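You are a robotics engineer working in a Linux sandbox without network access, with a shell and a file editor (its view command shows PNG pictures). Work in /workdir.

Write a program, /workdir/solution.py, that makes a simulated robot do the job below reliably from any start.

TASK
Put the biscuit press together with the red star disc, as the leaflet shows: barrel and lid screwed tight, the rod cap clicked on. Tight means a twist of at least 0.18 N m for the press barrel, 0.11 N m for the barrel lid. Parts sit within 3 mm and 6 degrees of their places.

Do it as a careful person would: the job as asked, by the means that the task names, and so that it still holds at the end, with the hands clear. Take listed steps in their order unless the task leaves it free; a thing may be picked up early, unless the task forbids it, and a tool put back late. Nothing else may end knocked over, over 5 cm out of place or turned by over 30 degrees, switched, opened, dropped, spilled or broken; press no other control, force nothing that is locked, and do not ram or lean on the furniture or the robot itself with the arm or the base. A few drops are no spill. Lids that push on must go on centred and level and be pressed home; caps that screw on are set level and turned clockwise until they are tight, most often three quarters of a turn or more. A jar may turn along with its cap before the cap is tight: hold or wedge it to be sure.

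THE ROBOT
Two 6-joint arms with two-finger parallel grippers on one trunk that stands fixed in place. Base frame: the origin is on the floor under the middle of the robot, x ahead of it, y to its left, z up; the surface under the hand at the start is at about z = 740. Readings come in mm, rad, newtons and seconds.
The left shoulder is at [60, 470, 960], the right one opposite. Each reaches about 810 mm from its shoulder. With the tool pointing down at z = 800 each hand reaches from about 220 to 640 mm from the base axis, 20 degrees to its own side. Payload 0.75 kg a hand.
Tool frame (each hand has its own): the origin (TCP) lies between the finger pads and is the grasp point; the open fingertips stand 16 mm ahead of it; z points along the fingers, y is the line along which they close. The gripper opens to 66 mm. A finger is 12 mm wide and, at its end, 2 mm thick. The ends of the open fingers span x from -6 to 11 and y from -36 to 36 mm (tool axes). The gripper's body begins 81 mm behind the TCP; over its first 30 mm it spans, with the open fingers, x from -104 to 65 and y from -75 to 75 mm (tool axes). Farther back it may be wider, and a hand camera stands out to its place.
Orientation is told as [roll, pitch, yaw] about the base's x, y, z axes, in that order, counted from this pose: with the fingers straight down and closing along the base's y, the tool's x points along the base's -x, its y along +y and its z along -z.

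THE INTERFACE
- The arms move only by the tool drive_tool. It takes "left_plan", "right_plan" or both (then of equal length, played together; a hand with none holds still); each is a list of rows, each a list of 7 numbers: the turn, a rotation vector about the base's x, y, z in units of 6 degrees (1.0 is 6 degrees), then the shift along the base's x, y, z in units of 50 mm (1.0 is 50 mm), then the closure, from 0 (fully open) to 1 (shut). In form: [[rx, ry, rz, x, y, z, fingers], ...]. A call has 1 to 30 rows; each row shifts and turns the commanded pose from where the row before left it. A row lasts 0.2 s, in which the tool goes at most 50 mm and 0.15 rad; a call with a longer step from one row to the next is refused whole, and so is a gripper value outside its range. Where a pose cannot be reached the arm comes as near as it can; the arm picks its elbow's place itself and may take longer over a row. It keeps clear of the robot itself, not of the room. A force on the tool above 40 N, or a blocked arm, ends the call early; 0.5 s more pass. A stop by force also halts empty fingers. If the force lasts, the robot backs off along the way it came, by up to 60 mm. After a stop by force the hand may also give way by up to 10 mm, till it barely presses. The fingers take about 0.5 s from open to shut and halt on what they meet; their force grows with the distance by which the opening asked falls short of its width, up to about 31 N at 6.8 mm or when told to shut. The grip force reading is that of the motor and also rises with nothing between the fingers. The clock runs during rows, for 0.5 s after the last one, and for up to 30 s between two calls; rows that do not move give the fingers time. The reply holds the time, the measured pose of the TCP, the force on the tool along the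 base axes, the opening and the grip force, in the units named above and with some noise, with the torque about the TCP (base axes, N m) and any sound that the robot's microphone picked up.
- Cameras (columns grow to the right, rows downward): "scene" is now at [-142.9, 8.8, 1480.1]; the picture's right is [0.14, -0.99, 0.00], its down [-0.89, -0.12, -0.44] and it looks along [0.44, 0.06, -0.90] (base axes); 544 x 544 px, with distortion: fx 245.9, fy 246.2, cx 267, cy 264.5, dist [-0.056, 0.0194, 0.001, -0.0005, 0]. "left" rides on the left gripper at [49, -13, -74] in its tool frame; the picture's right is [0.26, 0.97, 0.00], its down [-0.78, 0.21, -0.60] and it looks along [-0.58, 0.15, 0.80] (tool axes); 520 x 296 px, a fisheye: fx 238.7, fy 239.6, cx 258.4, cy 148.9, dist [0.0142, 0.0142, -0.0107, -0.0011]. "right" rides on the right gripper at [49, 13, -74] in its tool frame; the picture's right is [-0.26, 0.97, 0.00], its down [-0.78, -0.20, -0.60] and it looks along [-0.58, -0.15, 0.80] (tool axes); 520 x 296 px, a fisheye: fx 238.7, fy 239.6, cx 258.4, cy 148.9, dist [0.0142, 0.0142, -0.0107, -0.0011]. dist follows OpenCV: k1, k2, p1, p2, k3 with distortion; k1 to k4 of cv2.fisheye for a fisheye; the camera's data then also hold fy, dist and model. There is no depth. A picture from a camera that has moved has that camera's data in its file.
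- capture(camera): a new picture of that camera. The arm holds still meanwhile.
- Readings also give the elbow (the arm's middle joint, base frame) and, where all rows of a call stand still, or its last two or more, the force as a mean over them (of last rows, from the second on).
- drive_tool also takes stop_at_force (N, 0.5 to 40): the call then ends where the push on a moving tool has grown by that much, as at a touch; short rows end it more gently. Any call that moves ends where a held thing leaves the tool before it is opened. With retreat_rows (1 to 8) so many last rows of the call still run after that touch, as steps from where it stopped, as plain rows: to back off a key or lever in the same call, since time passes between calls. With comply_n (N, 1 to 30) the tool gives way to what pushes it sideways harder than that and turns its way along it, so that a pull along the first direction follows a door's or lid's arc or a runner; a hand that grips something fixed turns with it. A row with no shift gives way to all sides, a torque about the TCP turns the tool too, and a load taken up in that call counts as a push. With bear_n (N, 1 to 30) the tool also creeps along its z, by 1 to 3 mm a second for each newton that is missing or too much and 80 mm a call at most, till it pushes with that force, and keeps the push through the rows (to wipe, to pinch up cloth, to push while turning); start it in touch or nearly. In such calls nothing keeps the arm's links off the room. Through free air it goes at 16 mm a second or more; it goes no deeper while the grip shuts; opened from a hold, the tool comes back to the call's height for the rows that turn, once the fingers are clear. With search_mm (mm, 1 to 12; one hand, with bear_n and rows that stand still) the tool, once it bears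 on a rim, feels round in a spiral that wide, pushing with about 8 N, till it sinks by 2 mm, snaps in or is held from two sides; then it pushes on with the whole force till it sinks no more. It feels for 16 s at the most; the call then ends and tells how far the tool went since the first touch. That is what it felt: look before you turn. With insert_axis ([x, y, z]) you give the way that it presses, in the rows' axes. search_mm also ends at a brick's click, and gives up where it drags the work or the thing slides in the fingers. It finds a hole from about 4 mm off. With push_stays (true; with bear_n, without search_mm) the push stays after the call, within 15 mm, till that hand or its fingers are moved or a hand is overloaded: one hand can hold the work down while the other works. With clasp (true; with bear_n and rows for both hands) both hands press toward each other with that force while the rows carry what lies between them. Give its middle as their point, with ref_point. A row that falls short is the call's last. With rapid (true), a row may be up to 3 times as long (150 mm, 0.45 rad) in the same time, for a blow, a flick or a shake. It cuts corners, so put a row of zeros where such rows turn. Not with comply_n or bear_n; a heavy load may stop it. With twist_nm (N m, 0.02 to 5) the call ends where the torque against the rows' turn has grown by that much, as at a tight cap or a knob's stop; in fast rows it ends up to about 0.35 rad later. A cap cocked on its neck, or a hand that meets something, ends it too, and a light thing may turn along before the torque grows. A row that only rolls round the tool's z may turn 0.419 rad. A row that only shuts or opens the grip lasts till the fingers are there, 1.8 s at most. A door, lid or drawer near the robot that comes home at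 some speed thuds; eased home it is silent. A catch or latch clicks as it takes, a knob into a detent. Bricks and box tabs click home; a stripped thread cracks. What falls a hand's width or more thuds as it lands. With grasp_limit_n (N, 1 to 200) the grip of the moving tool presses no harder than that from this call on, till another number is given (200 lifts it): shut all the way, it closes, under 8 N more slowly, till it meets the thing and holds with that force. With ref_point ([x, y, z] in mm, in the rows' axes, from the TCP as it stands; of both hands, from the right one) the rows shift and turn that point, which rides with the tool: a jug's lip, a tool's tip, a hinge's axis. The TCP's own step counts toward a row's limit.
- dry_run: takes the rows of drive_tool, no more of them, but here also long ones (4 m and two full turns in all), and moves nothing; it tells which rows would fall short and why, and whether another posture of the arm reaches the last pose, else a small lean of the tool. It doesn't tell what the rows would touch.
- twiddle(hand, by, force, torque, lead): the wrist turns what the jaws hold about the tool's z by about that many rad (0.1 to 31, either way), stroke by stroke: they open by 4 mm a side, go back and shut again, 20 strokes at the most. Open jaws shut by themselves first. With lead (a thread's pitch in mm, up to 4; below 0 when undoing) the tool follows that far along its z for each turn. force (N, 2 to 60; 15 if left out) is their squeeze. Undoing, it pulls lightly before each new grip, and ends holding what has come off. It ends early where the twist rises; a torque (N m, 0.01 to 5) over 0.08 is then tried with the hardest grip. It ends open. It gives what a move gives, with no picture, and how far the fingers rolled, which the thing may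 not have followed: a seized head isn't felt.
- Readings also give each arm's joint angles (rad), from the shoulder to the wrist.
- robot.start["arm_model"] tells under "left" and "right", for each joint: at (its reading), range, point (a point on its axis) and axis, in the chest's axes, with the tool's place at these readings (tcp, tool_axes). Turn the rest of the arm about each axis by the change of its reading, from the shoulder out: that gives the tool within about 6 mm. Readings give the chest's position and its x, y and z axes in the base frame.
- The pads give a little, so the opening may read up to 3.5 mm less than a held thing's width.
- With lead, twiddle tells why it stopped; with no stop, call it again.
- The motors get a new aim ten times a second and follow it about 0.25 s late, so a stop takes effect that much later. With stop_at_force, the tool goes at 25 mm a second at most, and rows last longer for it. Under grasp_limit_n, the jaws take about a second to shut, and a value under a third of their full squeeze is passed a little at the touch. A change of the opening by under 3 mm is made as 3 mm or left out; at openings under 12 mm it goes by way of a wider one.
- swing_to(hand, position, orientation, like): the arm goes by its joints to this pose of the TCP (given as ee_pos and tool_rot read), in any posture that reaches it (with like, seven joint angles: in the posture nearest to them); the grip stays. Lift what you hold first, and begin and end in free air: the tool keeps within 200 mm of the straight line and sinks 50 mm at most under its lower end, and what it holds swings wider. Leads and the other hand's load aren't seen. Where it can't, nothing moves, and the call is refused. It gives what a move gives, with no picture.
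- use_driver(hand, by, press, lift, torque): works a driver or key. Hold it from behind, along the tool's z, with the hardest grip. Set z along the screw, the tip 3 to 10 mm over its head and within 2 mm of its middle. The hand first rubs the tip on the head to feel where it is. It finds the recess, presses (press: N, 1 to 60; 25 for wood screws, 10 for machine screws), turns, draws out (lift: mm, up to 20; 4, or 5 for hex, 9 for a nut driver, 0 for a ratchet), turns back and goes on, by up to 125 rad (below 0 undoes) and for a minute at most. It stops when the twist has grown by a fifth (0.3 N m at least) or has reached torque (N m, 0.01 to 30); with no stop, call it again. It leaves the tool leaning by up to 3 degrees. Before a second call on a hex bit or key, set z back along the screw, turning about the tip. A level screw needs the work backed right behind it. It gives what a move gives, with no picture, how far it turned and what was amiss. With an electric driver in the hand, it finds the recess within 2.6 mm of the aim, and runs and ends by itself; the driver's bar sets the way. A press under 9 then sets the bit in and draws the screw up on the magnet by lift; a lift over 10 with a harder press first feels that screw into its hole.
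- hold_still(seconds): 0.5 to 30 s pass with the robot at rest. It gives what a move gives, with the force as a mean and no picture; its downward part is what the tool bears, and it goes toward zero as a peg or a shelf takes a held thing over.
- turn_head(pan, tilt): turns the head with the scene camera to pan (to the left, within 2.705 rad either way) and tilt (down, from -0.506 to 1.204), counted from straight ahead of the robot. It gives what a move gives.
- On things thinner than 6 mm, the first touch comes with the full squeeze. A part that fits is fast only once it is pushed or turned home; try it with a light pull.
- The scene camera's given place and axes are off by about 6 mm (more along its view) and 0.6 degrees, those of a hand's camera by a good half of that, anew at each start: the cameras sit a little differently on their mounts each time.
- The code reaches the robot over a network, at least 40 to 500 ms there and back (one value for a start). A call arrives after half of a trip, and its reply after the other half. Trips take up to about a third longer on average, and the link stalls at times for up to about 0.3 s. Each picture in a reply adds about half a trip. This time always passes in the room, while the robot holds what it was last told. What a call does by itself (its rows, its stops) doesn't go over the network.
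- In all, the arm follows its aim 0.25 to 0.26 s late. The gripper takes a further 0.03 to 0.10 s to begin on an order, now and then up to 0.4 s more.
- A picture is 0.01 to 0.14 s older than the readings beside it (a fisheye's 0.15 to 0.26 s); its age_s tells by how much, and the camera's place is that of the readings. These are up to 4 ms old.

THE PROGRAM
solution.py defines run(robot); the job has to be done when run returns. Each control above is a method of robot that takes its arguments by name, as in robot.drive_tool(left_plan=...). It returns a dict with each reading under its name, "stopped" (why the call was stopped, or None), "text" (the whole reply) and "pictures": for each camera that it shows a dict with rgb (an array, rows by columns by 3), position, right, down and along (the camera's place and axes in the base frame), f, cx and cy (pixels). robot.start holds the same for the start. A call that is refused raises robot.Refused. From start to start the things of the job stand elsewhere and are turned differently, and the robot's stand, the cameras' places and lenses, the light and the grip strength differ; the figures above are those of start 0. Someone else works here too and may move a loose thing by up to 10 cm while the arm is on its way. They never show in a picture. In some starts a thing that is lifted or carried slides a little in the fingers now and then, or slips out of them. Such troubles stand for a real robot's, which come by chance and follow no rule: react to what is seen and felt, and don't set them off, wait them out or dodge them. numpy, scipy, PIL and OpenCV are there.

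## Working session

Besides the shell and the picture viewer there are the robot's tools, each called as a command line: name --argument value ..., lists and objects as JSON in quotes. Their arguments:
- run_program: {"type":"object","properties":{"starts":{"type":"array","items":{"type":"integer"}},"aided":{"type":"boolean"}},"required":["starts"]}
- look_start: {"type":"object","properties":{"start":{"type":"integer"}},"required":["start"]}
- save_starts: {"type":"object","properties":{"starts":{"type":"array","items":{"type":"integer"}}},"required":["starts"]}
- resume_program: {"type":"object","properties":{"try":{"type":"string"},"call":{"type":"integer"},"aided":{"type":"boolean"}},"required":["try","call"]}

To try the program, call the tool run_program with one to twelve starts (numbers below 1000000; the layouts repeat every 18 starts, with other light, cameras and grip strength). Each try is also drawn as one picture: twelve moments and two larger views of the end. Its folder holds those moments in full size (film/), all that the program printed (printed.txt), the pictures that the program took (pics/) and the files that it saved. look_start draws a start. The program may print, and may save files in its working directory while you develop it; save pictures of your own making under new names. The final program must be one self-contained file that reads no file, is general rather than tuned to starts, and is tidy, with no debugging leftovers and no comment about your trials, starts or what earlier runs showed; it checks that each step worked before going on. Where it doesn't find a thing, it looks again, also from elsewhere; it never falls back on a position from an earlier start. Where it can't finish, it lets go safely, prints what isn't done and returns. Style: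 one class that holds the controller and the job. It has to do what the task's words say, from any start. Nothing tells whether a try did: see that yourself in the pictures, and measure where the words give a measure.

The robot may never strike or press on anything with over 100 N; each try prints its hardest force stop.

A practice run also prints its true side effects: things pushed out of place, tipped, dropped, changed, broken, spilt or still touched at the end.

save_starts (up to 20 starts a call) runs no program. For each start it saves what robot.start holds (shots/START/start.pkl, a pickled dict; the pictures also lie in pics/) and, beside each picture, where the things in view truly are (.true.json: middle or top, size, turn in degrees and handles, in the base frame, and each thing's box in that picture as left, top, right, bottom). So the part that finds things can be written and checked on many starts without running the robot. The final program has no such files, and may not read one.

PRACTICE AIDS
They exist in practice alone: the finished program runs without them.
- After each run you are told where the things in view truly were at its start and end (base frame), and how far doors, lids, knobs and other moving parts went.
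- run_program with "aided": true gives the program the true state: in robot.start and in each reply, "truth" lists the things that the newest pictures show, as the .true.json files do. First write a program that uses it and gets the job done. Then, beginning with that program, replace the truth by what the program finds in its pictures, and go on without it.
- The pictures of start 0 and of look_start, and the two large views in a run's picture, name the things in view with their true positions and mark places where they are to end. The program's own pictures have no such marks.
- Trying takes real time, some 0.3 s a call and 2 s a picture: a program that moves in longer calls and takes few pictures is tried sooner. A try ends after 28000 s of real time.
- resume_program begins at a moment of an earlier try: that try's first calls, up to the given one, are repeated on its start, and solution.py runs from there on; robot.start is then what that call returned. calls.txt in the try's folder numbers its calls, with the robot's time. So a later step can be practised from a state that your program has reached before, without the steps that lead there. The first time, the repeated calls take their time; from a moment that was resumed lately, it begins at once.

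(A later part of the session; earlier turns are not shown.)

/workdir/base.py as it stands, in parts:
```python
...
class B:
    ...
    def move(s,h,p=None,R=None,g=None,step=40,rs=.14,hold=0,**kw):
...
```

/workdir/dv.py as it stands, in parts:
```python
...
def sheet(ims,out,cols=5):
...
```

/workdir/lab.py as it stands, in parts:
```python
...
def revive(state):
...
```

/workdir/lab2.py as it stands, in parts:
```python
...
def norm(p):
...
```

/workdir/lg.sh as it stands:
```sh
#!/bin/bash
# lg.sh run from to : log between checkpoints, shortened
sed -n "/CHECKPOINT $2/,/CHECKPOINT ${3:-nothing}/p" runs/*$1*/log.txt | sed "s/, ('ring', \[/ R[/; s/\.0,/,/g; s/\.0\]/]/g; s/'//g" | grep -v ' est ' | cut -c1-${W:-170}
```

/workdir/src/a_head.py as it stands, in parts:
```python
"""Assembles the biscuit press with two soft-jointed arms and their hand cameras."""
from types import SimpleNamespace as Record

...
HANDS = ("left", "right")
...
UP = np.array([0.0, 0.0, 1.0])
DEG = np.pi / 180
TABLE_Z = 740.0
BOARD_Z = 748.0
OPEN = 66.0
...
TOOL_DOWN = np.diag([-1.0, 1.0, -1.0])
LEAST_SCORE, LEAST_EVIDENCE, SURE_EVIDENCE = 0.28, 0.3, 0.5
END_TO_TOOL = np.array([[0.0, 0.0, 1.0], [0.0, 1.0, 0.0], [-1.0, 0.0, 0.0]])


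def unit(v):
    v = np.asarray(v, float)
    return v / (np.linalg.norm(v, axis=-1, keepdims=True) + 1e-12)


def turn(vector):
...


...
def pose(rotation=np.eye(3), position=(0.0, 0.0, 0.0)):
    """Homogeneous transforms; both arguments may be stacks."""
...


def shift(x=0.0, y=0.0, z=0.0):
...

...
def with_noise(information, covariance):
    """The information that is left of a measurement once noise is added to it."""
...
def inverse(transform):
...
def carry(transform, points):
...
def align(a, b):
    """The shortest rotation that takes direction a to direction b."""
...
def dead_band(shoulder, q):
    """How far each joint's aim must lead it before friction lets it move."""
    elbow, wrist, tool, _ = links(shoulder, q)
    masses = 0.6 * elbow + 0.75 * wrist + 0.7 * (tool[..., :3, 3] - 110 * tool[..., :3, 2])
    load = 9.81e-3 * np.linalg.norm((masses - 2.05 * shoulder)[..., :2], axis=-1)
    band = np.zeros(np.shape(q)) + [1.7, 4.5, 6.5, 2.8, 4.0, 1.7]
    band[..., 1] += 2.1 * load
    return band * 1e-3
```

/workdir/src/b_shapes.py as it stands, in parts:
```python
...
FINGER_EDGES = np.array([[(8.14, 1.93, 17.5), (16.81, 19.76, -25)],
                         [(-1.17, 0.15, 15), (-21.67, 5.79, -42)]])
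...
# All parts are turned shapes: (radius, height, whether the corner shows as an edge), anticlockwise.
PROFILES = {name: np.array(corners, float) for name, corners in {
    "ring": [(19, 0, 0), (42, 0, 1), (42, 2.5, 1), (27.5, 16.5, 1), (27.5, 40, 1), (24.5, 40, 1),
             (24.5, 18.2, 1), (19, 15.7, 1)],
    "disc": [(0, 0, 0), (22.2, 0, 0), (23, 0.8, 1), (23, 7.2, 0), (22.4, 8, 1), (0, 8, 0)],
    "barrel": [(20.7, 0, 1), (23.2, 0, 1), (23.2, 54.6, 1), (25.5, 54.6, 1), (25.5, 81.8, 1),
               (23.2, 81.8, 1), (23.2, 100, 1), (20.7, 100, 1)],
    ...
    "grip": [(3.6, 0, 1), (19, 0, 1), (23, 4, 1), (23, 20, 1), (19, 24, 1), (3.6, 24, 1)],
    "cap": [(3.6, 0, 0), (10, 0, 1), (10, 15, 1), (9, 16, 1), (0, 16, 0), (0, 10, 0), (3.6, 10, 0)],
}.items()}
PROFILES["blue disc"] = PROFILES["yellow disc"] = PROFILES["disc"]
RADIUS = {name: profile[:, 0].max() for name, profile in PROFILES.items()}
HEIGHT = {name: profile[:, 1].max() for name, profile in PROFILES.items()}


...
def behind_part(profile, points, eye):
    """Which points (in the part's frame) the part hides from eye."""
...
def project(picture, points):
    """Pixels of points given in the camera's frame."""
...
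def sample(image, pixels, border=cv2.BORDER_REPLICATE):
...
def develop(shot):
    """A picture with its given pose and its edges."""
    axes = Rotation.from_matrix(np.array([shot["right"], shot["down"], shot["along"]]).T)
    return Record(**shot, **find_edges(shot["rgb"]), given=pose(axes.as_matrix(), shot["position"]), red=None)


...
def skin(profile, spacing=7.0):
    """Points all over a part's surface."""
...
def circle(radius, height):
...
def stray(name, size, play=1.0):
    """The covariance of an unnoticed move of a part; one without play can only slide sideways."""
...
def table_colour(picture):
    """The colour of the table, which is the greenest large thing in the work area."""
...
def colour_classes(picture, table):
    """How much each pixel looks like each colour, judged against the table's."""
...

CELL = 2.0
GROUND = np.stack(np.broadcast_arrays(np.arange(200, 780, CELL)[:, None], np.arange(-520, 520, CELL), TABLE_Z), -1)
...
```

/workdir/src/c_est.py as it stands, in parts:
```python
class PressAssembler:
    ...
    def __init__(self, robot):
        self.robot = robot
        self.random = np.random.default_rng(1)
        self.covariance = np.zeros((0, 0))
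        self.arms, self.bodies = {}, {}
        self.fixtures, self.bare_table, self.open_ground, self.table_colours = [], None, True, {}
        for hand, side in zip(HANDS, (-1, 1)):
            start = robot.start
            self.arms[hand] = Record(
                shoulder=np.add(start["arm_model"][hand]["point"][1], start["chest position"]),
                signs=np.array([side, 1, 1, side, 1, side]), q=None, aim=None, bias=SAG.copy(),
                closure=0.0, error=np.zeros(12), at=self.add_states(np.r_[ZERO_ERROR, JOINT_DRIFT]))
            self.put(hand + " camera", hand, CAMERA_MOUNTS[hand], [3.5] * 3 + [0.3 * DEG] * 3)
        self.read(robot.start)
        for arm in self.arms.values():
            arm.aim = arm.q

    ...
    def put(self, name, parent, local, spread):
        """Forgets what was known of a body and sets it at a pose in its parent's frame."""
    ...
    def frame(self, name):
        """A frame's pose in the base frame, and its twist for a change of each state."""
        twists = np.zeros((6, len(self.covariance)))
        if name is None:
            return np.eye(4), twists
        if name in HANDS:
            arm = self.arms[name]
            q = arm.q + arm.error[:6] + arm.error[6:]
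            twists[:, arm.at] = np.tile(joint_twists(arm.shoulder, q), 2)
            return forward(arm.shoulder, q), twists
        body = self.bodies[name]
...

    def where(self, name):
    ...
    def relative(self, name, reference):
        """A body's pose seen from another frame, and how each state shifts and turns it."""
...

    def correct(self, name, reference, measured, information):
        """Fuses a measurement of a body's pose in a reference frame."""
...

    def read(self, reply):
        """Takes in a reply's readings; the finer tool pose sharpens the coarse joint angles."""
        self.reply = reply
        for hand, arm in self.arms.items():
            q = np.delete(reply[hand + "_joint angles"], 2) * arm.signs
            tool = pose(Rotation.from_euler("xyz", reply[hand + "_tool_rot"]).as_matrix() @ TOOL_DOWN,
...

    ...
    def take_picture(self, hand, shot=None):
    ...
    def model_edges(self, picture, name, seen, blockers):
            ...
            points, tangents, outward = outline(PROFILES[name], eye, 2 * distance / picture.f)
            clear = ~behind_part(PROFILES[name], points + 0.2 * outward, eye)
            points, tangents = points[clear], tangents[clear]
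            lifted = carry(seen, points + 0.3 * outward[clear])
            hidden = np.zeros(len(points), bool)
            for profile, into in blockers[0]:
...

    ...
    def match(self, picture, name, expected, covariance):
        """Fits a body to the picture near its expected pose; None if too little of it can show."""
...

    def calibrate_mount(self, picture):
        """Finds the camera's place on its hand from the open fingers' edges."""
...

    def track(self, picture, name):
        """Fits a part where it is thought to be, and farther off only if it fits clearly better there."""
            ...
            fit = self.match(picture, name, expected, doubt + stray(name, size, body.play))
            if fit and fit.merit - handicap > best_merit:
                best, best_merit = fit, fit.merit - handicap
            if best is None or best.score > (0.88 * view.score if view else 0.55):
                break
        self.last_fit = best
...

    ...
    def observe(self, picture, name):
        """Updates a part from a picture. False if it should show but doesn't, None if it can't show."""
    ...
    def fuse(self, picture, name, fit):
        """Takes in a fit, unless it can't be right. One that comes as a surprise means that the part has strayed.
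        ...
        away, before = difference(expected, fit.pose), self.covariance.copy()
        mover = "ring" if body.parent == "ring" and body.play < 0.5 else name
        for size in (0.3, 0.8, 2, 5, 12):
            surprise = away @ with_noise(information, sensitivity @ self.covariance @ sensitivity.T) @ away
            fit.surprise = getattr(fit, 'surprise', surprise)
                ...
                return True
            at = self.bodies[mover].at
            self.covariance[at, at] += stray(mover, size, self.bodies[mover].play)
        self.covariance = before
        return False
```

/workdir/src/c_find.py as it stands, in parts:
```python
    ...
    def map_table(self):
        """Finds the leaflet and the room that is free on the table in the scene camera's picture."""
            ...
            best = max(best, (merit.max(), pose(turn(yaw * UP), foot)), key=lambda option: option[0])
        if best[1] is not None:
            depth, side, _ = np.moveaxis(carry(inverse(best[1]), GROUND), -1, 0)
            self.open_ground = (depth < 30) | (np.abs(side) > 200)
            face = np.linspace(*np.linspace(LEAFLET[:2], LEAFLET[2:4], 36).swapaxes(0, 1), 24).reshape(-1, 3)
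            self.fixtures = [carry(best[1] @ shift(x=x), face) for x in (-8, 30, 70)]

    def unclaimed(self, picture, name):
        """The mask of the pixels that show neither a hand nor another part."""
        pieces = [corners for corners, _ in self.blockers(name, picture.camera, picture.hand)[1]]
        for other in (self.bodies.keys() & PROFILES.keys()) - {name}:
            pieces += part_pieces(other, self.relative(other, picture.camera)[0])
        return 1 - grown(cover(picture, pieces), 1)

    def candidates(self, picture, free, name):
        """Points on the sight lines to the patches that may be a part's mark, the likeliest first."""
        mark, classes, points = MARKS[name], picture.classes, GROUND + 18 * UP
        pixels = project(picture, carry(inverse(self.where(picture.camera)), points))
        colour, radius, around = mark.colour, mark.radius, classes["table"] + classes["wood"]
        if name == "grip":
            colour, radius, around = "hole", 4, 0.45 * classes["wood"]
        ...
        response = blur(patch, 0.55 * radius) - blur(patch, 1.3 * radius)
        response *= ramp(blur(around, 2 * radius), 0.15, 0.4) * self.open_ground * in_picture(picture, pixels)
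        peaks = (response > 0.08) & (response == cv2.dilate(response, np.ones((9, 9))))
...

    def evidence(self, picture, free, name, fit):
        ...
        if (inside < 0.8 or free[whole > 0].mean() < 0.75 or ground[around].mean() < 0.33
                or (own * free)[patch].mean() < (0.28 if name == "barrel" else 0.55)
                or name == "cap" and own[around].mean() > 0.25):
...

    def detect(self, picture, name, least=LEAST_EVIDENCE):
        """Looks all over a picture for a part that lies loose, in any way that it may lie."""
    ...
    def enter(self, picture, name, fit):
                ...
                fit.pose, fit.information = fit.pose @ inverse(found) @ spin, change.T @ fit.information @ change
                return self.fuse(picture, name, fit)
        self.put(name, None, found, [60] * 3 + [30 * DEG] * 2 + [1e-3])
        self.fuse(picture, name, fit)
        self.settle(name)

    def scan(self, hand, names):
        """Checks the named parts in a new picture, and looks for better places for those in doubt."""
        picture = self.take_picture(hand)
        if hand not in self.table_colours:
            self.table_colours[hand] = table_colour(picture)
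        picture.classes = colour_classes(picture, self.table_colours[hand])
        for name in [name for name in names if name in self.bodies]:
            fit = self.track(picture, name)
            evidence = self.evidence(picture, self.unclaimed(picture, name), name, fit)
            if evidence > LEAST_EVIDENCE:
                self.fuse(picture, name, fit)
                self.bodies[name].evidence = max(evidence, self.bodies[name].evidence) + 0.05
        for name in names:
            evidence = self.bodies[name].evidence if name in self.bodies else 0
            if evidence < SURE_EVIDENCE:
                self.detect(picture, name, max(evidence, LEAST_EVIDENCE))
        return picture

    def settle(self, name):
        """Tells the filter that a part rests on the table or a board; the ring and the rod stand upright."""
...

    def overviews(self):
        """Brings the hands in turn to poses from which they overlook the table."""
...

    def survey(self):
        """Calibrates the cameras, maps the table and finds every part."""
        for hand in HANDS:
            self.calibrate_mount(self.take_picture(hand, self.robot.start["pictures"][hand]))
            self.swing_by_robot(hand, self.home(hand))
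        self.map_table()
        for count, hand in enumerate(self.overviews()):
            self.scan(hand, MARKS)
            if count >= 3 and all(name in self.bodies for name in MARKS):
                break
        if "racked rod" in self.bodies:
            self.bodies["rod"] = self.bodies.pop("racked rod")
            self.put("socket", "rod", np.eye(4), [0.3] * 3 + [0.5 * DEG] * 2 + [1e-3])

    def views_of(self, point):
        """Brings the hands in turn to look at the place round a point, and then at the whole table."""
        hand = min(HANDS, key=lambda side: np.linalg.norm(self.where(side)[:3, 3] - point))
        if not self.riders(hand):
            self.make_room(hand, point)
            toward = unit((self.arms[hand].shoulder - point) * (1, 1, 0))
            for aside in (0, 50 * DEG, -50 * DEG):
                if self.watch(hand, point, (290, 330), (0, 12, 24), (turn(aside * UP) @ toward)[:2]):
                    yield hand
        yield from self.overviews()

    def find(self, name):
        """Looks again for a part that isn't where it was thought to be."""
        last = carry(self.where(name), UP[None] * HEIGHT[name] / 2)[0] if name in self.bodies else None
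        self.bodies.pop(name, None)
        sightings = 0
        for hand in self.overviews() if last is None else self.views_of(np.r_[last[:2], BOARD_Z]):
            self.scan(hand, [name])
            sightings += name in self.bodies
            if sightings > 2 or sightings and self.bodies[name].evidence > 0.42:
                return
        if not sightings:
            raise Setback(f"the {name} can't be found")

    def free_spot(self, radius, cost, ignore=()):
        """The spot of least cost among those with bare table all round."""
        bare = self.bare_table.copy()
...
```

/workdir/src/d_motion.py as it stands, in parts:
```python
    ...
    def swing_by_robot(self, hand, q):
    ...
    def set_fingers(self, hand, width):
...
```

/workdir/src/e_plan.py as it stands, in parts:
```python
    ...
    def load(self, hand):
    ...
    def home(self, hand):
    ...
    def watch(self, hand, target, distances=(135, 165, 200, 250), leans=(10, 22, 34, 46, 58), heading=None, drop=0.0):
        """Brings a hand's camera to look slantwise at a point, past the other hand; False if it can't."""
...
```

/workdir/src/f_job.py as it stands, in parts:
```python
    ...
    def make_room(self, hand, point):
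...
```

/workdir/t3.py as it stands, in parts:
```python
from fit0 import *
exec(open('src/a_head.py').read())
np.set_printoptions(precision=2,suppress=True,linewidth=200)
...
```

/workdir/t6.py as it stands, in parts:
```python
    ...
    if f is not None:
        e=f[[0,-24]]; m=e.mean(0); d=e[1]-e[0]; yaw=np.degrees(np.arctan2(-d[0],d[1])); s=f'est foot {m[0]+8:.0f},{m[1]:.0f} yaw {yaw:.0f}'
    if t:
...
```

View /workdir/v/m.png

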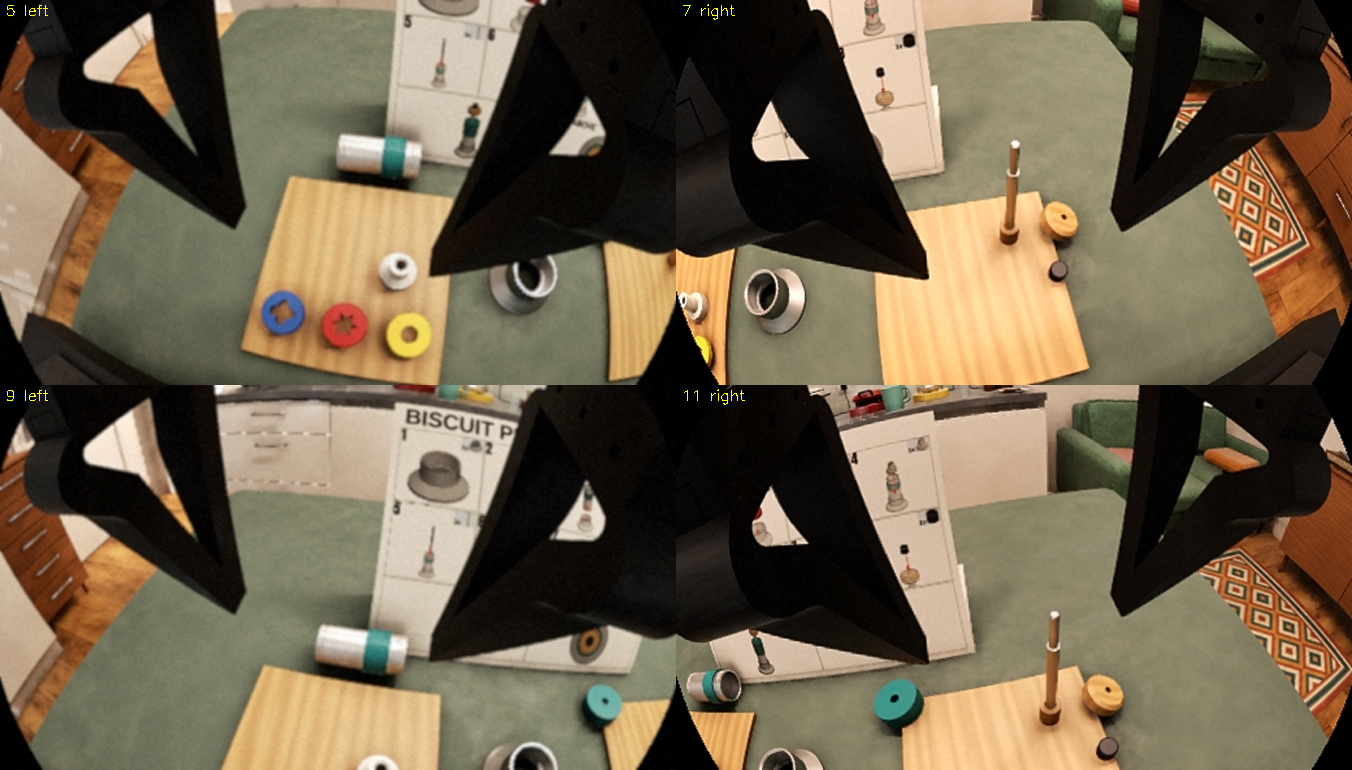

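```bash
cd /workdir && sed -i "s/e=f\[\[0,-24\]\]/e=f[[0,35]]/" t6.py && python3 t6.py | cut -c1-70; python3 - <<'E'
import pickle
L=pickle.load(open('runs/018_start41/log.pkl','rb')) if 0 else None
E
cat > t7.py <<'E'
exec(open('lab.py').read().split("if __name__")[0])
L=pickle.load(open('runs/018_start41/log.pkl','rb'))
for n,k,kw,r in L['calls']:
    if 'heard' in r['text']: print(n,k,list(r.keys()),r['text'][-300:])
L=pickle.load(open('runs/016_start48/log.pkl','rb'))
for n,k,kw,r in L['calls'][-5:]: print(n,k,r['stopped'],r['left_width'],r['left_grasp_force'],[l for l in r['text'].split('\n') if 'heard' in l])
E
python3 t7.py; ./lg.sh 018_start41 fit_grip fit_cap | grep -v '^#[0-9]* t[0-9]* [lr] ' | tail -22
```

```text
0 est foot 524,68 yaw -0 true foot 514,70 yaw 0 [420.0, 193.0, 265.0]
1 est foot 620,60 yaw -0 true foot 614,70 yaw 0 [420.0, 193.0, 265.0]
2 est foot 692,-20 yaw -0
3 est foot 522,24 yaw -0 true foot 514,20 yaw 0 [420.0, 193.0, 265.0]
4 est foot 626,-69 yaw -4 true foot 614,-73 yaw -3 [420.0, 193.0, 265.
5 est foot 586,-18 yaw -0 true foot 602,-27 yaw 0 [420.0, 193.0, 265.0
6 est foot 560,-128 yaw -0 true foot 558,-123 yaw 0 [420.0, 193.0, 265
7 est foot 524,12 yaw -2 true foot 514,20 yaw 0 [420.0, 193.0, 265.0]
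8 est foot 512,14 yaw -2 true foot 515,10 yaw -1 [420.0, 193.0, 265.0]
9 est foot 512,84 yaw -0 true foot 506,71 yaw 0 [420.0, 193.0, 265.0]
10 est foot 618,25 yaw -4
11 est foot 516,-57 yaw 4 true foot 510,-58 yaw 4 [420.0, 193.0, 265.0
12 est foot 496,44 yaw -0 true foot 496,44 yaw 0 [420.0, 193.0, 265.0]
13 est foot 590,-17 yaw 4 true foot 565,-18 yaw 4 [420.0, 193.0, 265.0
14 est foot 554,52 yaw 2 true foot 557,46 yaw 3 [420.0, 193.0, 265.0]
15 est foot 558,-32 yaw -0 true foot 564,-30 yaw 0 [420.0, 193.0, 265.
16 est foot 532,20 yaw -2 true foot 514,20 yaw 0 [420.0, 193.0, 265.0]
17 est foot 584,5 yaw -6 true foot 565,-4 yaw -6 [420.0, 193.0, 265.0]
505 drive_tool ['stopped', 'text', 'time', 'left_ee_pos', 'left_tool_rot', 'left_ft_force', 'left_mean force', 'left_ft_torque', 'left_width', 'left_grasp_force', 'left_joint angles', 'left_elbow', 'right_ee_pos', 'right_tool_rot', 'right_ft_force', 'right_mean force', 'right_ft_torque', 'right_width', 'right_grasp_force', 'right_joint angles', 'right_elbow', "right joints allow a turn about the tool's z of", 'chest position', 'chest axes', 'head pan, tilt', 'heard', 'truth'] : [1.054, 0.524, 0.0, 1.173, 0.035, 1.438, 0.047]
right_elbow: [159.9, -294.9, 1189.9]
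right joints allow a turn about the tool's z of: [2.967, -2.967]
chest position: [0.2, -0.1, 960.0]
chest axes: [[1.0, 0.0, 0.0001], [0.0, 1.0, 0.0], [-0.0001, 0.0, 1.0]]
head pan, tilt: [0.202, 1.042]
heard: snap
78 drive_tool None 48.8 22.1 []
79 drive_tool stopped in row 8 (left hand): the held thing left the tool; the commanded pose is now the measured one 0.0 17.1 []
80 drive_tool None 0.0 17.4 []
81 drive_tool None 10.0 0.1 []
82 drive_tool None 10.0 0.0 []
#459 t940 CHECKPOINT fit_grip
#459 t940 plan cap right cost 0.5 lean 0 w 40 [0.6 0.4 1.9 0.1 0.9 0.4]
#472 t968 grip cap at [-0.5  0.1  1.3] axis [ -0.1  -0.3 -57.3]
#473 t970    width 19.3 22.1
#485 t1002 miss [-1.1  1.8 15.1] 0.46
#494 t1015 miss [-0.5 -0.6  0.7] 0.4
#503 t1032 sank cap 197 [  1.   -0.2 193.4] [-0.2, -1, 0.2] [(cap, [298, -31, 942], 1, -77.0) R[298, -31, 760], 0, 28.0)]
#504 t1034 lowered cap 184 0 [  0.6   0.9 192. ] [2.6, 4.6, 2.9] [(cap, [299, -30, 941], 3, -77.0) R[298, -31, 760], 0, 28.0)]
  #505 SOUND heard: snap
#505 t1036 lowered cap 184 3.62 [  0.3   0.9 190.5] [1.1, 0.5, 17] [(cap, [298, -30, 939], 0, -77.0) R[298, -31, 760], 0, 28.0)]
#509 t1042 CHECKPOINT fit_cap
```

```bash
cd /workdir && cp -r src old/src_018 && python3 - <<'E'
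import re
def sub(f,a,b,n=1):
    s=open(f).read(); assert s.count(a)>=1,(f,a); 
    if n==1: assert s.count(a)==1,(f,a,s.count(a))
    open(f,'w').write(s.replace(a,b))
A='src/a_head.py'
sub(A,"[1.7, 4.5, 6.5, 2.8, 4.0, 1.7]","[1.9, 4.5, 6.3, 1.8, 2.6, 1.0]")
sub(A,"""LEAST_SCORE, LEAST_EVIDENCE, SURE_EVIDENCE = 0.28, 0.3, 0.5
END_TO_TOOL = np.array([[0.0, 0.0, 1.0], [0.0, 1.0, 0.0], [-1.0, 0.0, 0.0]])
""","""END_TO_TOOL = np.array([[0.0, 0.0, 1.0], [0.0, 1.0, 0.0], [-1.0, 0.0, 0.0]])

LEAST_SCORE, GOOD_SCORE = 0.28, 0.4  # the share of a model's edge points that find an edge
MANY_POINTS = 80  # a fit with fewer edge points can't show that a part has moved
LEAST_EVIDENCE, GOOD_EVIDENCE, SURE_EVIDENCE = 0.3, 0.42, 0.5
ATTEMPTS = 8
""")
B='src/b_shapes.py'
sub(B,'''PROFILES = {name: np.array(corners, float) for name, corners in {
''','''FOOT = [(0, 0, 0), (42, 0, 1), (42, 2.5, 1), (27.5, 16.5, 1), (27.5, 40, 1), (24.5, 40, 1), (24.5, 30, 0),
        (23.2, 30, 0), (23.2, 82.6, 1), (25.5, 82.6, 1), (25.5, 109.8, 1), (23.2, 109.8, 1)]
PROFILES = {name: np.array(corners, float) for name, corners in {
''')
sub(B,'''    "disc": [(0, 0, 0), (22.2, 0, 0), (23, 0.8, 1), (23, 7.2, 0), (22.4, 8, 1), (0, 8, 0)],
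''','''    "disc": [(0, 0, 0), (22.9, 0.5, 1), (22.7, 7.8, 1), (0, 8, 0)],
''')
sub(B,'''(0, 16, 0), (0, 10, 0), (3.6, 10, 0)],
''','''(0, 16, 0), (0, 10, 0), (3.6, 10, 0)],
    "open press": FOOT + [(23.2, 128, 1), (20.7, 128, 1), (20.7, 28, 0), (0, 28, 0)],
    "closed press": FOOT + [(23.2, 116, 0), (27.5, 116, 1), (27.5, 136, 1), (5.4, 136, 1), (5.4, 28, 0), (0, 28, 0)],
    "plunger": [(0, 0, 0), (5, 0, 1), (5, 126, 0), (19, 126, 1), (23, 130, 1), (23, 146, 1), (19, 150, 1),
                (3.3, 150, 1), (3.3, 159, 1), (0, 159, 0)],
''')
s=open(B).read(); i=s.index('CELL = 2.0')
s=s[:i]+'''def resting_poses(name, spot):
    """The ways in which a part can be put down at a spot."""
    poses = [] if name == "rod" else [shift(*spot)]
    if name in ("barrel", "rod"):
        poses += [pose(align(UP, axis), spot + RADIUS[name] * UP) @ shift(z=-HEIGHT[name] / 2)
                  for axis in unit(circle(1, 0))]
    return poses


CELL = 2.0
GROUND = np.stack(np.broadcast_arrays(np.arange(200, 780, CELL)[:, None], np.arange(-520, 520, CELL), TABLE_Z), -1)
LEAFLET = np.array([(0, -210, 0), (0, 210, 0), (96.5, 210, 265), (96.5, -210, 265)])
SKINS = {name: skin(profile) for name, profile in PROFILES.items()}
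SKINS["leaflet"] = np.vstack([np.linspace(np.linspace(*LEAFLET[:2], 43), np.linspace(*LEAFLET[:1:-1], 43), 29)
                              .reshape(-1, 3) + (depth, 0, 0) for depth in (-2, 30, 70)])

# How each part is spotted: the colour, radius and extent of a patch on it, and the tilts to try.
MARKS = {name: Record(colour=colour, radius=radius, low=low, high=high, tilts=tilts)
         for name, (colour, radius, low, high, tilts) in {
             "disc": ("red", 22, 0, 8, (0,)),
             "blue disc": ("blue", 22, 0, 8, (0,)),
             "yellow disc": ("yellow", 22, 0, 8, (0,)),
             "barrel": ("teal", 19, 60, 77, (90, 0, 180)),
             "lid": ("teal", 26, 0, 20, (0, 18, 180)),
             "ring": ("metal", 30, 0, 36, (0,)),
             "piston": ("white", 16, 2, 22, (0, 22, 105, 180)),
             "racked rod": ("brown", 10, 0, 28, (0,)),
             "grip": ("wood", 21, 2, 24, (0, 26)),
             "cap": ("black", 9, 1, 15, (0, 28, 90)),
             "rod": ("metal", 4, 20, 120, (90, 0)),
             "open press": ("teal", 19, 88, 105, (0,)),
             "closed press": ("teal", 24, 116, 136, (0,)),
         }.items()}
AT_THE_START = list(MARKS)[:10]

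SPINS = np.arange(0, 360, 15) * DEG
FLAT_LEANS = (-12, 0, -24, 12)
STEEP_LEANS = (0, -12, 12, -24, 24, -36, 36, -48, 48, -60, 60)
SIDE_LEANS = (75, -75, 90, -90, 105, -105, 120, -120)


def way_to_hold(radius, height, point, standoff, leans):
    """The pads meet a radius at a height on the part's axis, at a point of the tool; the best lean is first."""
    return Record(radius=radius, height=height, point=np.array(point, float), standoff=standoff, leans=leans)


HOLDS = {
    "ring": way_to_hold(27.5, 32, (3, 0, 6), 24, STEEP_LEANS),
    "disc": way_to_hold(23, 5.2, (3.5, 0, 14.5), 12, (0, -8, 8)),
    "barrel": way_to_hold(25.5, 64, (3, 0, 7), 40, (60, 50, -60, 72, -50, -72, 85, -85, -36, -24, -12, 0)),
    "piston": way_to_hold(11, 31, (3, 0, 9), 22, FLAT_LEANS),
    "rod": way_to_hold(3.3, 140, (3, 0, 6), 32, (6, 0, 12, 18, 24, -6, 32, -12, 40)),
    "lid": way_to_hold(27.5, 14, (2, 0, 9), 20, FLAT_LEANS),
    "grip": way_to_hold(23, 14, (3, 0, 9), 24, FLAT_LEANS),
    "cap": way_to_hold(10, 10, (3, 0, 11), 18, FLAT_LEANS),
    "open press": way_to_hold(25.5, 96, (3, 0, 7), 40, (-48, -60, 48, 60, -36, 36)),
    "closed press": way_to_hold(27.5, 126, (3, 0, 7), 40, (-48, -60, 48, 60, -36, 36)),
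}
SCREWING_HOLDS = {"barrel": way_to_hold(23.2, 88, (1.5, 0, 15), 24, (0,)),
                  "lid": way_to_hold(27.5, 10, (1.5, 0, 15), 22, (0,))}
SPARE_HOLDS = {name: [way_to_hold(hold.radius, hold.height, hold.point, hold.standoff, STEEP_LEANS + SIDE_LEANS)]
               for name, hold in HOLDS.items()}
SPARE_HOLDS["barrel"] += [way_to_hold(23.2, height, (3, 0, 7), 40, SIDE_LEANS[:6]) for height in (42, 28, 16, 90)]

# Heights of each part's underside over the ring's foot: where it comes onto the press, the lowest that the
# hand takes it, and the range in which it sits.
SEATS = {name: Record(entry=entry, end=end, low=low, high=high) for name, (entry, end, low, high) in {
    "disc": (40, 37, 15, 25), "barrel": (40, 35, 25, 38), "piston": (128, 106, 25, 120), "rod": (150, 41, 37, 45),
    "lid": (200, 124, 113, 127.5), "grip": (200, 167, 163, 171), "cap": (200, 191, 187, 196.5)}.items()}
SEARCH = [np.zeros(2)] * 2 + [np.sqrt(k) * np.array([np.cos(2.4 * k), np.sin(2.4 * k)]) for k in range(1, 8)]
SURVEY = ((300, 230, -6), (340, 230, 14), (300, 70, 0), (370, 340, 12), (380, 80, 20), (300, 340, -10),
          (270, 140, -18), (430, 220, 28))
'''
open(B,'w').write(s)
C='src/c_est.py'
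sub(C,"""        self.fixtures, self.bare_table, self.open_ground, self.table_colours = [], None, True, {}
""","""        self.bare_table, self.table_colours = None, {}
        self.base, self.snapped = "ring", False
""")
sub(C,"""    def correct(self, name,""","""    def merge(self, names, whole):
        \"\"\"From now on some parts are one body, which has the frame of the first.\"\"\"
        self.bodies[whole], *_ = [self.bodies.pop(name) for name in names]
        self.bodies[whole].views = {}
        for name in self.riders(names[0]):
            self.bodies[name].parent = whole
        if self.base in names:
            self.base = whole

    def riders(self, parent):
        return [name for name, body in self.bodies.items() if body.parent == parent and name in PROFILES]

    def stack(self):
        return [self.base] + self.riders(self.base)

    def middle(self, name):
        return carry(self.where(name), UP[None] * HEIGHT[name] / 2)[0]

    def correct(self, name,""")
sub(C,"""        self.reply = reply
""","""        self.reply = reply
        self.snapped |= "snap" in str(reply.get("heard"))
""")
sub(C,"""        if name in HANDS:
            ends = FINGER_EDGES + (0, self.arms[name].width / 2, 0)
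            ends = np.concatenate([ends, ends * (1, -1, 1)])
""","""        if name not in PROFILES:
            ends = np.stack([LEAFLET, np.roll(LEAFLET, 1, axis=0)], 1)
            if name in HANDS:
                ends = FINGER_EDGES + (0, self.arms[name].width / 2, 0)
                ends = np.concatenate([ends, ends * (1, -1, 1)])
""")
sub(C,"""            clear = ~behind_part(PROFILES[name], points + 0.2 * outward, eye)
""","""            clear = ~behind_part(PROFILES[name], points + 0.2 * outward, eye)
            if name == "disc":  # the red filter leaves only its silhouette
                clear &= ~behind_part(PROFILES[name], points + 0.2 * outward, 2 * points - eye)
""")
s=open(C).read(); i=s.index('    def calibrate_mount'); j=s.index('    def track(')
s=s[:i]+'''    def sight_edges(self, picture, name, size, turn_size):
        """Fits the straight edges of the open fingers or the leaflet, which are good to a shift and a turn."""
        expected, sensitivity = self.relative(name, picture.camera)
        floor = np.diag([size] * 3 + [turn_size] * 3)**2
        fit = self.match(picture, name, expected, sensitivity @ self.covariance @ sensitivity.T + floor)
        self.last_fit = fit
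        if fit and fit.score > GOOD_SCORE:
            self.correct(name, picture.camera, fit.pose, with_noise(fit.information, floor))

'''+s[j:]
open(C,'w').write(s)
sub(C,"""            if fit and fit.merit - handicap > best_merit:
                best, best_merit = fit, fit.merit - handicap
            if best is None or best.score > (0.88 * view.score if view else 0.55):
""","""            if fit and fit.merit - handicap > best_merit and (best is None or fit.count >= MANY_POINTS):
                best, best_merit = fit, fit.merit - handicap
            if best is None or best.count < MANY_POINTS or best.score > (0.88 * view.score if view else 0.55):
""")
sub(C,"""        mover = "ring" if body.parent == "ring" and body.play < 0.5 else name
        for size in (0.3, 0.8, 2, 5, 12):
""","""        for size in (0.3, 0.8, 2, 5, 12)[:None if fit.count >= MANY_POINTS else 2]:
""")
sub(C,"""            at = self.bodies[mover].at
            self.covariance[at, at] += stray(mover, size, self.bodies[mover].play)
        self.covariance = before
        return False
""","""            self.covariance[body.at, body.at] += stray(name, size, body.play)
        self.covariance = before
        return False

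    def look(self, hand, names):
        picture = self.take_picture(hand)
        return {name: self.observe(picture, name) for name in names}
""")
E
cat det.py det.sh dv.py replay.py
```

```text
exec(open('lab.py').read().split("if __name__")[0])
TN={'blue disc':'blue','yellow disc':'yellow','racked rod':'rod'}
ims=[]
for d in sorted(glob.glob('runs/00[89]_start*'))[int(sys.argv[1])::int(sys.argv[2])]:
    t0=time.time()
    L=pickle.load(open(d+'/log.pkl','rb')); truth=L['states'][-1]['truth']; S=pickle.load(open(d+'/scene.pkl','rb'))
    a=revive(L['states'][2]['state']); a.table_colours={}; a.robot=Record(capture=lambda camera:S); a.map_table()
    line=f"{int(d[-2:])-18}"; found={}; det=a.detect
    def detect(p,n,least):
        if det(p,n,least):
            ev=a.bodies[n].evidence; found[n]=(i,ev); t=truth.get(TN.get(n,n)); T=a.where(n)
            if np.linalg.norm(carry(T,UP[None]*HEIGHT[n]/2)[0]-t['centre'])>70 or abs(angle(T[:3,2],UP)/DEG-t['tilt'])>15 or ev<float(sys.argv[3]):
                ims.append(crop(a,p,n,a.last_fit.pose,f"{int(d[-2:])-18} {n[:4]} {a.last_fit.merit:.2f} {ev:.2f}",128,2.2))
    a.detect=detect
    for i in (2,5,3,6):
        st=L['states'][i]; p=pic_of(st)
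        for h in HANDS: a.arms[h].q=st['state']['arms'][h].q
        a.take_picture=lambda h:p; a.scan(p.hand,MARKS)
    for n in MARKS:
        t=truth.get(TN.get(n,n))
        if n not in a.bodies: line+=f' | {n} MISSING'; continue
        T=a.where(n); c=carry(T,UP[None]*HEIGHT[n]/2)[0]; e=np.linalg.norm(c-t['centre']); et=angle(T[:3,2],UP)/DEG-t['tilt']
        line+=f" | {n[:4]}{found[n][0]} {found[n][1]:.2f} {e:.0f},{et:.0f}"+('!!' if e>35 or abs(et)>10 else '')
    print(line,round(time.time()-t0),flush=True)
pickle.dump(ims,open(f'ims{sys.argv[1]}.pkl','wb'))
(python3 det.py 0 2 ${1:-0} > d0.txt 2>&1 & python3 det.py 1 2 ${1:-0} > d1.txt 2>&1; wait); cat d0.txt d1.txt | sort -n
python3 -c "
exec(open('dv.py').read()); ims=sum([pickle.load(open(f'ims{i}.pkl','rb')) for i in (0,1)],[]); print(len(ims)); sheet(ims,'v/m.png',12)"
import os; os.environ['OMP_NUM_THREADS']='1'; os.environ['OPENBLAS_NUM_THREADS']='1'
import glob,pickle,time,json,sys
exec(''.join(open(f).read() for f in sorted(glob.glob('/workdir/src/[a-l]_*.py'))))
np.set_printoptions(precision=2,suppress=True,linewidth=200)
def sheet(ims,out,cols=5):
    ims=list(ims)
    while len(ims)%cols: ims.append(ims[0]*0)
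    cv2.imwrite(out,np.vstack([np.hstack(ims[i:i+cols]) for i in range(0,len(ims),cols)]))
def big(p,k=2,g=1.): return cv2.resize((255*(p.rgb[:,:,::-1]/255.)**g).astype(np.uint8),None,fx=k,fy=k,interpolation=cv2.INTER_CUBIC)
def dots(im,px,k=2,c=(255,0,255)):
    for u in px: cv2.circle(im,tuple(((u*k+(k-1)/2)*16).round().astype(int).tolist()),12,c,-1,cv2.LINE_AA,4)
TN = {'biscuit press foot ring': 'ring', 'red star disc': 'disc', 'piston': 'piston', 'press barrel': 'barrel', 'barrel lid': 'lid', 'wooden palm grip': 'grip', 'rod cap': 'cap', 'plunger rod': 'rod', 'leaflet': 'leaflet', 'yellow round disc': 'yellow disc', 'blue flower disc': 'blue disc'}
# replay.py run lo-hi name : re-estimates a stretch without attach events
exec(open('lab.py').read().split("if __name__")[0])
d=glob.glob('runs/*'+sys.argv[1]+'*')[-1]; lo,hi=map(int,sys.argv[2].split('-')); name=sys.argv[3]
L=pickle.load(open(d+'/log.pkl','rb')); S={s['n']:s for s in L['states']}
a=revive(S[lo]['state'])
for b in a.bodies.values():
    b.__dict__.setdefault('play',1.0); b.__dict__.setdefault('views',{})
a.bodies['ring'].play=.05
for n,k,kw,r in L['calls']:
    if n<lo or n>hi: continue
    if k!='capture': a.read(r); continue
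    st=S[n]; t0=time.time(); p=a.take_picture(st['hand'],st['shot']); out=[]
    for m in a.stack()+[name]:
        b=a.relative(m,p.camera)[0]; ok=a.observe(p,m); f=a.last_fit
        if f: e=difference(b@shift(z=HEIGHT[m]/2),f.pose@shift(z=HEIGHT[m]/2)); out.append(f"{m}{'' if ok else '!'} {f.score:.2f}/{f.count} d{np.linalg.norm(e[:3]):.1f},{np.linalg.norm(e[3:5])/DEG:.1f} s{getattr(f,'surprise',0):.0f}")
    T=st['truth']; rel=carry(a.where(name),UP[None]*HEIGHT[name]/2)[0]-carry(a.where('ring'),UP[None]*20)[0]
    print(n,st['hand'][0],' | '.join(out),'rel',rel.round(1),'%.1f'%(angle(a.where(name)[:3,2],a.where('ring')[:3,2])/DEG),'true',np.subtract(T[name]['centre'],T['ring']['centre']),T[name]['tilt'],'%.1fs'%(time.time()-t0))
```

```bash
cd /workdir && python3 - <<'E'
def sub(f,a,b,n=1):
    s=open(f).read(); assert s.count(a)>=1,(f,a); 
    if n==1: assert s.count(a)==1,(f,a,s.count(a))
    open(f,'w').write(s.replace(a,b))
F='src/c_find.py'
s=open(F).read(); i=s.index('        if best[1] is not None:'); j=s.index('    def unclaimed(')
s=s[:i]+'''        if best[1] is not None:
            self.put("leaflet", None, best[1], [14, 10, 1, 0.3 * DEG, 0.3 * DEG, 2 * DEG])

    def open_ground(self):
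        """The mask of the ground that is within reach and not behind the leaflet."""
        mask = np.min([np.linalg.norm((GROUND - arm.shoulder)[..., :2], axis=-1) for arm in self.arms.values()], 0) < 720
        if "leaflet" in self.bodies:
            depth, side, _ = np.moveaxis(carry(inverse(self.where("leaflet")), GROUND), -1, 0)
            mask &= (depth < 30) | (np.abs(side) > 200 + 0.15 * depth)
        return mask

    def colours(self, picture):
        if picture.classes is None:
            if picture.hand not in self.table_colours:
                self.table_colours[picture.hand] = table_colour(picture)
            picture.classes = colour_classes(picture, self.table_colours[picture.hand])
        return picture.classes

'''+s[j:]
open(F,'w').write(s)
sub('src/b_shapes.py','given=pose(axes.as_matrix(), shot["position"]), red=None)','given=pose(axes.as_matrix(), shot["position"]),\n                  red=None, classes=None)')
sub(F,"MARKS[name], picture.classes","MARKS[name], self.colours(picture)",2)
sub(F,"self.open_ground *","self.open_ground() *")
sub(F,"""(0.28 if name == "barrel" else 0.55)""","""(0.28 if mark.colour == "teal" and mark.radius < 20 else 0.55)""")
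sub(F,"""                return self.fuse(picture, name, fit)
        self.put(name, None, found, [60] * 3 + [30 * DEG] * 2 + [1e-3])
        self.fuse(picture, name, fit)
""","""                if self.fuse(picture, name, fit):
                    return
                found = spin
        self.put(name, None, found, [60] * 3 + [30 * DEG] * 2 + [1e-3])
        self.fuse(picture, name, fit)
""")
s=open(F).read(); i=s.index('    def scan('); j=s.index('    def settle(')
s=s[:i]+'''    def scan(self, hand, names):
        """Checks the named parts in a new picture, and looks for better places for those in doubt."""
        picture = self.take_picture(hand)
        for name in [name for name in names if name in self.bodies]:
            fit = self.track(picture, name)
            evidence = self.evidence(picture, self.unclaimed(picture, name), name, fit)
            if evidence > LEAST_EVIDENCE and self.fuse(picture, name, fit):
                self.bodies[name].evidence = max(evidence, self.bodies[name].evidence) + 0.05
        for name in names:
            if self.certainty(name) < SURE_EVIDENCE:
                self.detect(picture, name, max(self.certainty(name), LEAST_EVIDENCE))
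        if "leaflet" in self.bodies:
            self.sight_edges(picture, "leaflet", 3, 1 * DEG)

    def certainty(self, name):
        return self.bodies[name].evidence if name in self.bodies else 0

'''+s[j:]
i=s.index('    def survey(')
s=s[:i]+'''    def survey(self):
        """Calibrates the cameras, maps the table and finds the parts."""
        for hand in HANDS:
            self.set_fingers(hand, OPEN)
            self.sight_edges(self.take_picture(hand), hand, 0.25, 0.2 * DEG)
            self.swing_by_robot(hand, self.home(hand))
        self.map_table()
        for count, hand in enumerate(self.overviews()):
            self.scan(hand, AT_THE_START)
            if count >= 3 and min(map(self.certainty, AT_THE_START)) > LEAST_EVIDENCE + 0.05:
                break

    def views_of(self, point, distances):
        """Brings a free hand to look down on a point from several sides."""
        free = [hand for hand in HANDS if not self.riders(hand)]
        hand = min(free, key=lambda side: np.linalg.norm(self.where(side)[:3, 3] - point))
        self.make_room(hand, point)
        for aside in (0, 55 * DEG, -55 * DEG):
            if self.watch(hand, point, distances, (0, 12, 24), aside):
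                yield hand

    def find_loose(self, name):
        """Looks for a part round its last place, and then all over the table."""
        views = self.overviews()
        if name in self.bodies:
            self.bodies[name].play = 1.0
            views = chain(self.views_of(np.r_[self.middle(name)[:2], BOARD_Z], (290, 330)), views)
        for hand in views:
            self.scan(hand, [name])
            if self.certainty(name) > GOOD_EVIDENCE:
                return
        if not self.certainty(name):
            raise RuntimeError(f"the {name} can't be found")

    def find_on(self, holder, name, heights):
        """Looks for a part on the axis of the press or the socket: where it should be, else at any of the heights."""
        body, spread = self.bodies[name], [1.2, 1.2, 3, 2 * DEG, 2 * DEG, 1e-3]
        guesses = [(shift(z=body.local[2, 3]), LEAST_SCORE)] if body.parent == holder else []
        guesses += [(shift(z=height), GOOD_SCORE) for height in heights]
        point, last = carry(self.where(holder) @ guesses[0][0], UP[None] * HEIGHT[name] / 2)[0], self.where(name)
        near = [hand for hand in HANDS if np.linalg.norm(self.where(hand + " camera")[:3, 3] - point) < 270]
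        holder_seen = False
        for hand in chain(near, self.views_of(point, (190, 220, 250))):
            picture, fits = self.take_picture(hand), []
            holder_seen |= bool(self.observe(picture, holder))
            for guess, least in guesses:
                self.put(name, holder, guess, spread)
                fit = self.track(picture, name)
                if fit and fit.count > 50 and fit.score > least:
                    fits.append((fit.merit - least, guess, fit))
                    if least < GOOD_SCORE < fit.score:
                        break
            if fits and holder_seen:
                _, guess, fit = max(fits, key=lambda option: option[0])
                self.put(name, holder, guess, spread)
                if self.fuse(picture, name, fit):
                    self.bodies[name].evidence = SURE_EVIDENCE
                    return True
            self.put(name, None, last, spread)
        if not holder_seen and holder == self.base:
            self.doubt(holder, "has gone")
        return False

    def locate(self, name):
        """Looks for a part unless its place is well known."""
        if self.certainty(name) > GOOD_EVIDENCE:
            return
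        holders = {self.base: np.arange(SEATS[name].low + 3, SEATS[name].entry + 8, 9)} if name in SEATS else {}
        if name == "rod":
            holders["socket"] = [0]
        for holder, heights in holders.items():
            near = name in self.bodies and np.linalg.norm((self.where(name) - self.where(holder))[:2, 3]) < 40
            if near and self.find_on(holder, name, heights):
                return
        self.find_loose(name)

    def doubt(self, name, trouble):
        """Gives up on the present attempt; the part will be looked for in the next."""
        self.bodies[name].evidence = 0
        raise RuntimeError(f"the {name} {trouble}")

    def free_spot(self, radius, cost, ignore):
        """The spot of least cost among those with bare table all round; the ignored parts are about to move."""
        bare = self.bare_table.copy()
        for name in sorted(self.bodies.keys() & PROFILES.keys(), key=lambda name: name not in ignore):
            reach = np.linalg.norm((GROUND - self.middle(name))[..., :2], axis=-1)
            if name not in ignore:
                bare &= reach > np.hypot(RADIUS[name], HEIGHT[name] / 2)
        room = CELL * cv2.distanceTransform(np.pad(bare, 1).astype(np.uint8), cv2.DIST_L2, 5)[1:-1, 1:-1]
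        cost = cost + 3 * np.maximum(radius + 30 - room, 0) + 20 * np.maximum(radius + 12 - room, 0)
        return GROUND.reshape(-1, 3)[cost.argmin()]
'''
open(F,'w').write(s)
sub('src/a_head.py','from types import','from itertools import chain\nfrom types import')
E
python3 - <<'E'
import pickle,cv2,numpy as np,os
os.chdir('/workdir')
exec(open('lab.py').read().split("if __name__")[0])
ims=[]
for k in (0,3,7,9,12,16):
    a=revive(pickle.load(open(f'v/surv{k}.pkl','rb')))
    im=cv2.cvtColor(a.bare_table.astype(np.uint8)*160,cv2.COLOR_GRAY2BGR)
    for n in a.bodies:
        if n in PROFILES:
            for p in carry(a.where(n),SKINS[n]): cv2.circle(im,(int((p[1]+520)/2),int((p[0]-200)/2)),0,(0,0,255),-1)
    ims.append(im[::-1,::-1].copy())
sheet(ims,'v/m.png',3)
E
```

```text
(no output)
```

View /workdir/v/m.png

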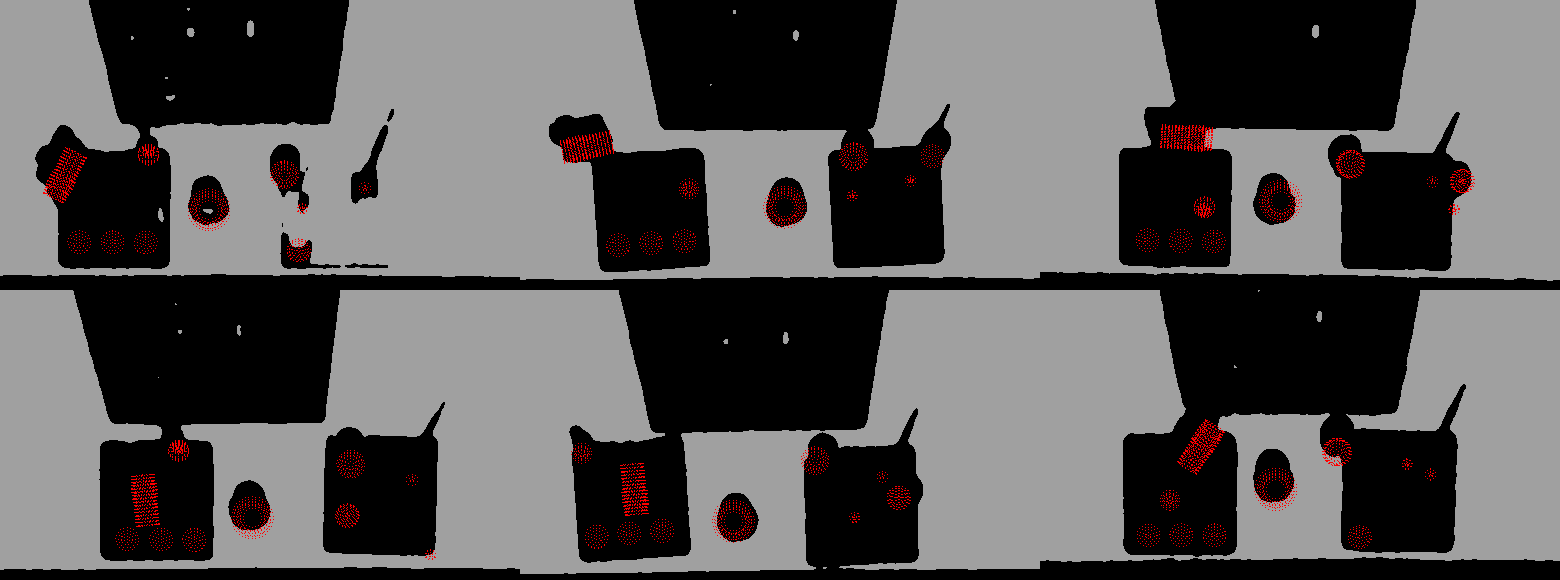

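```bash
cd /workdir && cat > t8.py <<'E'
exec(open('lab.py').read().split("if __name__")[0])
ims=[]
for d in sorted(glob.glob('runs/00[89]_start*')):
    S=pickle.load(open(d+'/scene.pkl','rb')); p=develop(S['pictures']['scene']); t=table_colour(p)
    px=project(p,carry(inverse(p.given),GROUND)); im=sample(p.rgb,px)[::-1,::-1,::-1]
    c=colour_classes(p,t); g=np.log((p.smooth+4)/(t+4))[...,1]
    m=(sample(c['table'],px)>.5)[::-1,::-1]; G=sample(g.astype(np.float32),px)[::-1,::-1]
    print(d[-2:],t,np.percentile(G[m],[1,50,90,99]))
    ims.append(cv2.resize(np.vstack([im,np.repeat((m*200).astype(np.uint8)[...,None],3,2)]),None,fx=.5,fy=.5,interpolation=cv2.INTER_AREA))
sheet(ims,'v/m.png',6)
E
python3 t8.py
```

```text
18 [194.66 200.81 164.24] [-0.46 -0.    0.15  0.23]
19 [ 96.37 108.14  92.8 ] [-0.38 -0.01  0.11  0.14]
20 [ 93.98 103.07  87.52] [-0.37  0.02  0.13  0.17]
21 [113.32 126.33 105.17] [-0.49 -0.02  0.08  0.12]
22 [128.33 136.99 105.96] [-0.33  0.    0.09  0.12]
23 [144.39 151.99 125.06] [-0.29  0.    0.06  0.09]
24 [117.67 126.29  98.69] [-0.42 -0.    0.08  0.11]
25 [128.69 142.18 119.85] [-0.46 -0.01  0.07  0.11]
26 [ 98.88 106.54  85.68] [-0.54 -0.05  0.12  0.17]
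27 [108.44 119.07  93.36] [-0.51 -0.04  0.1   0.14]
28 [126.19 132.14 108.53] [-0.37  0.02  0.14  0.18]
29 [167.16 162.33 124.35] [-0.43 -0.    0.09  0.33]
30 [140.16 147.43 118.23] [-0.45 -0.    0.04  0.07]
31 [117.31 123.86  98.19] [-0.47  0.    0.08  0.11]
32 [113.42 125.66 103.16] [-0.38 -0.01  0.06  0.09]
33 [131.68 134.19 104.95] [-0.39 -0.    0.11  0.15]
34 [ 95.96 102.88  79.33] [-0.5   0.    0.05  0.08]
35 [110.65 119.51 103.69] [-0.36 -0.01  0.07  0.1 ]
```

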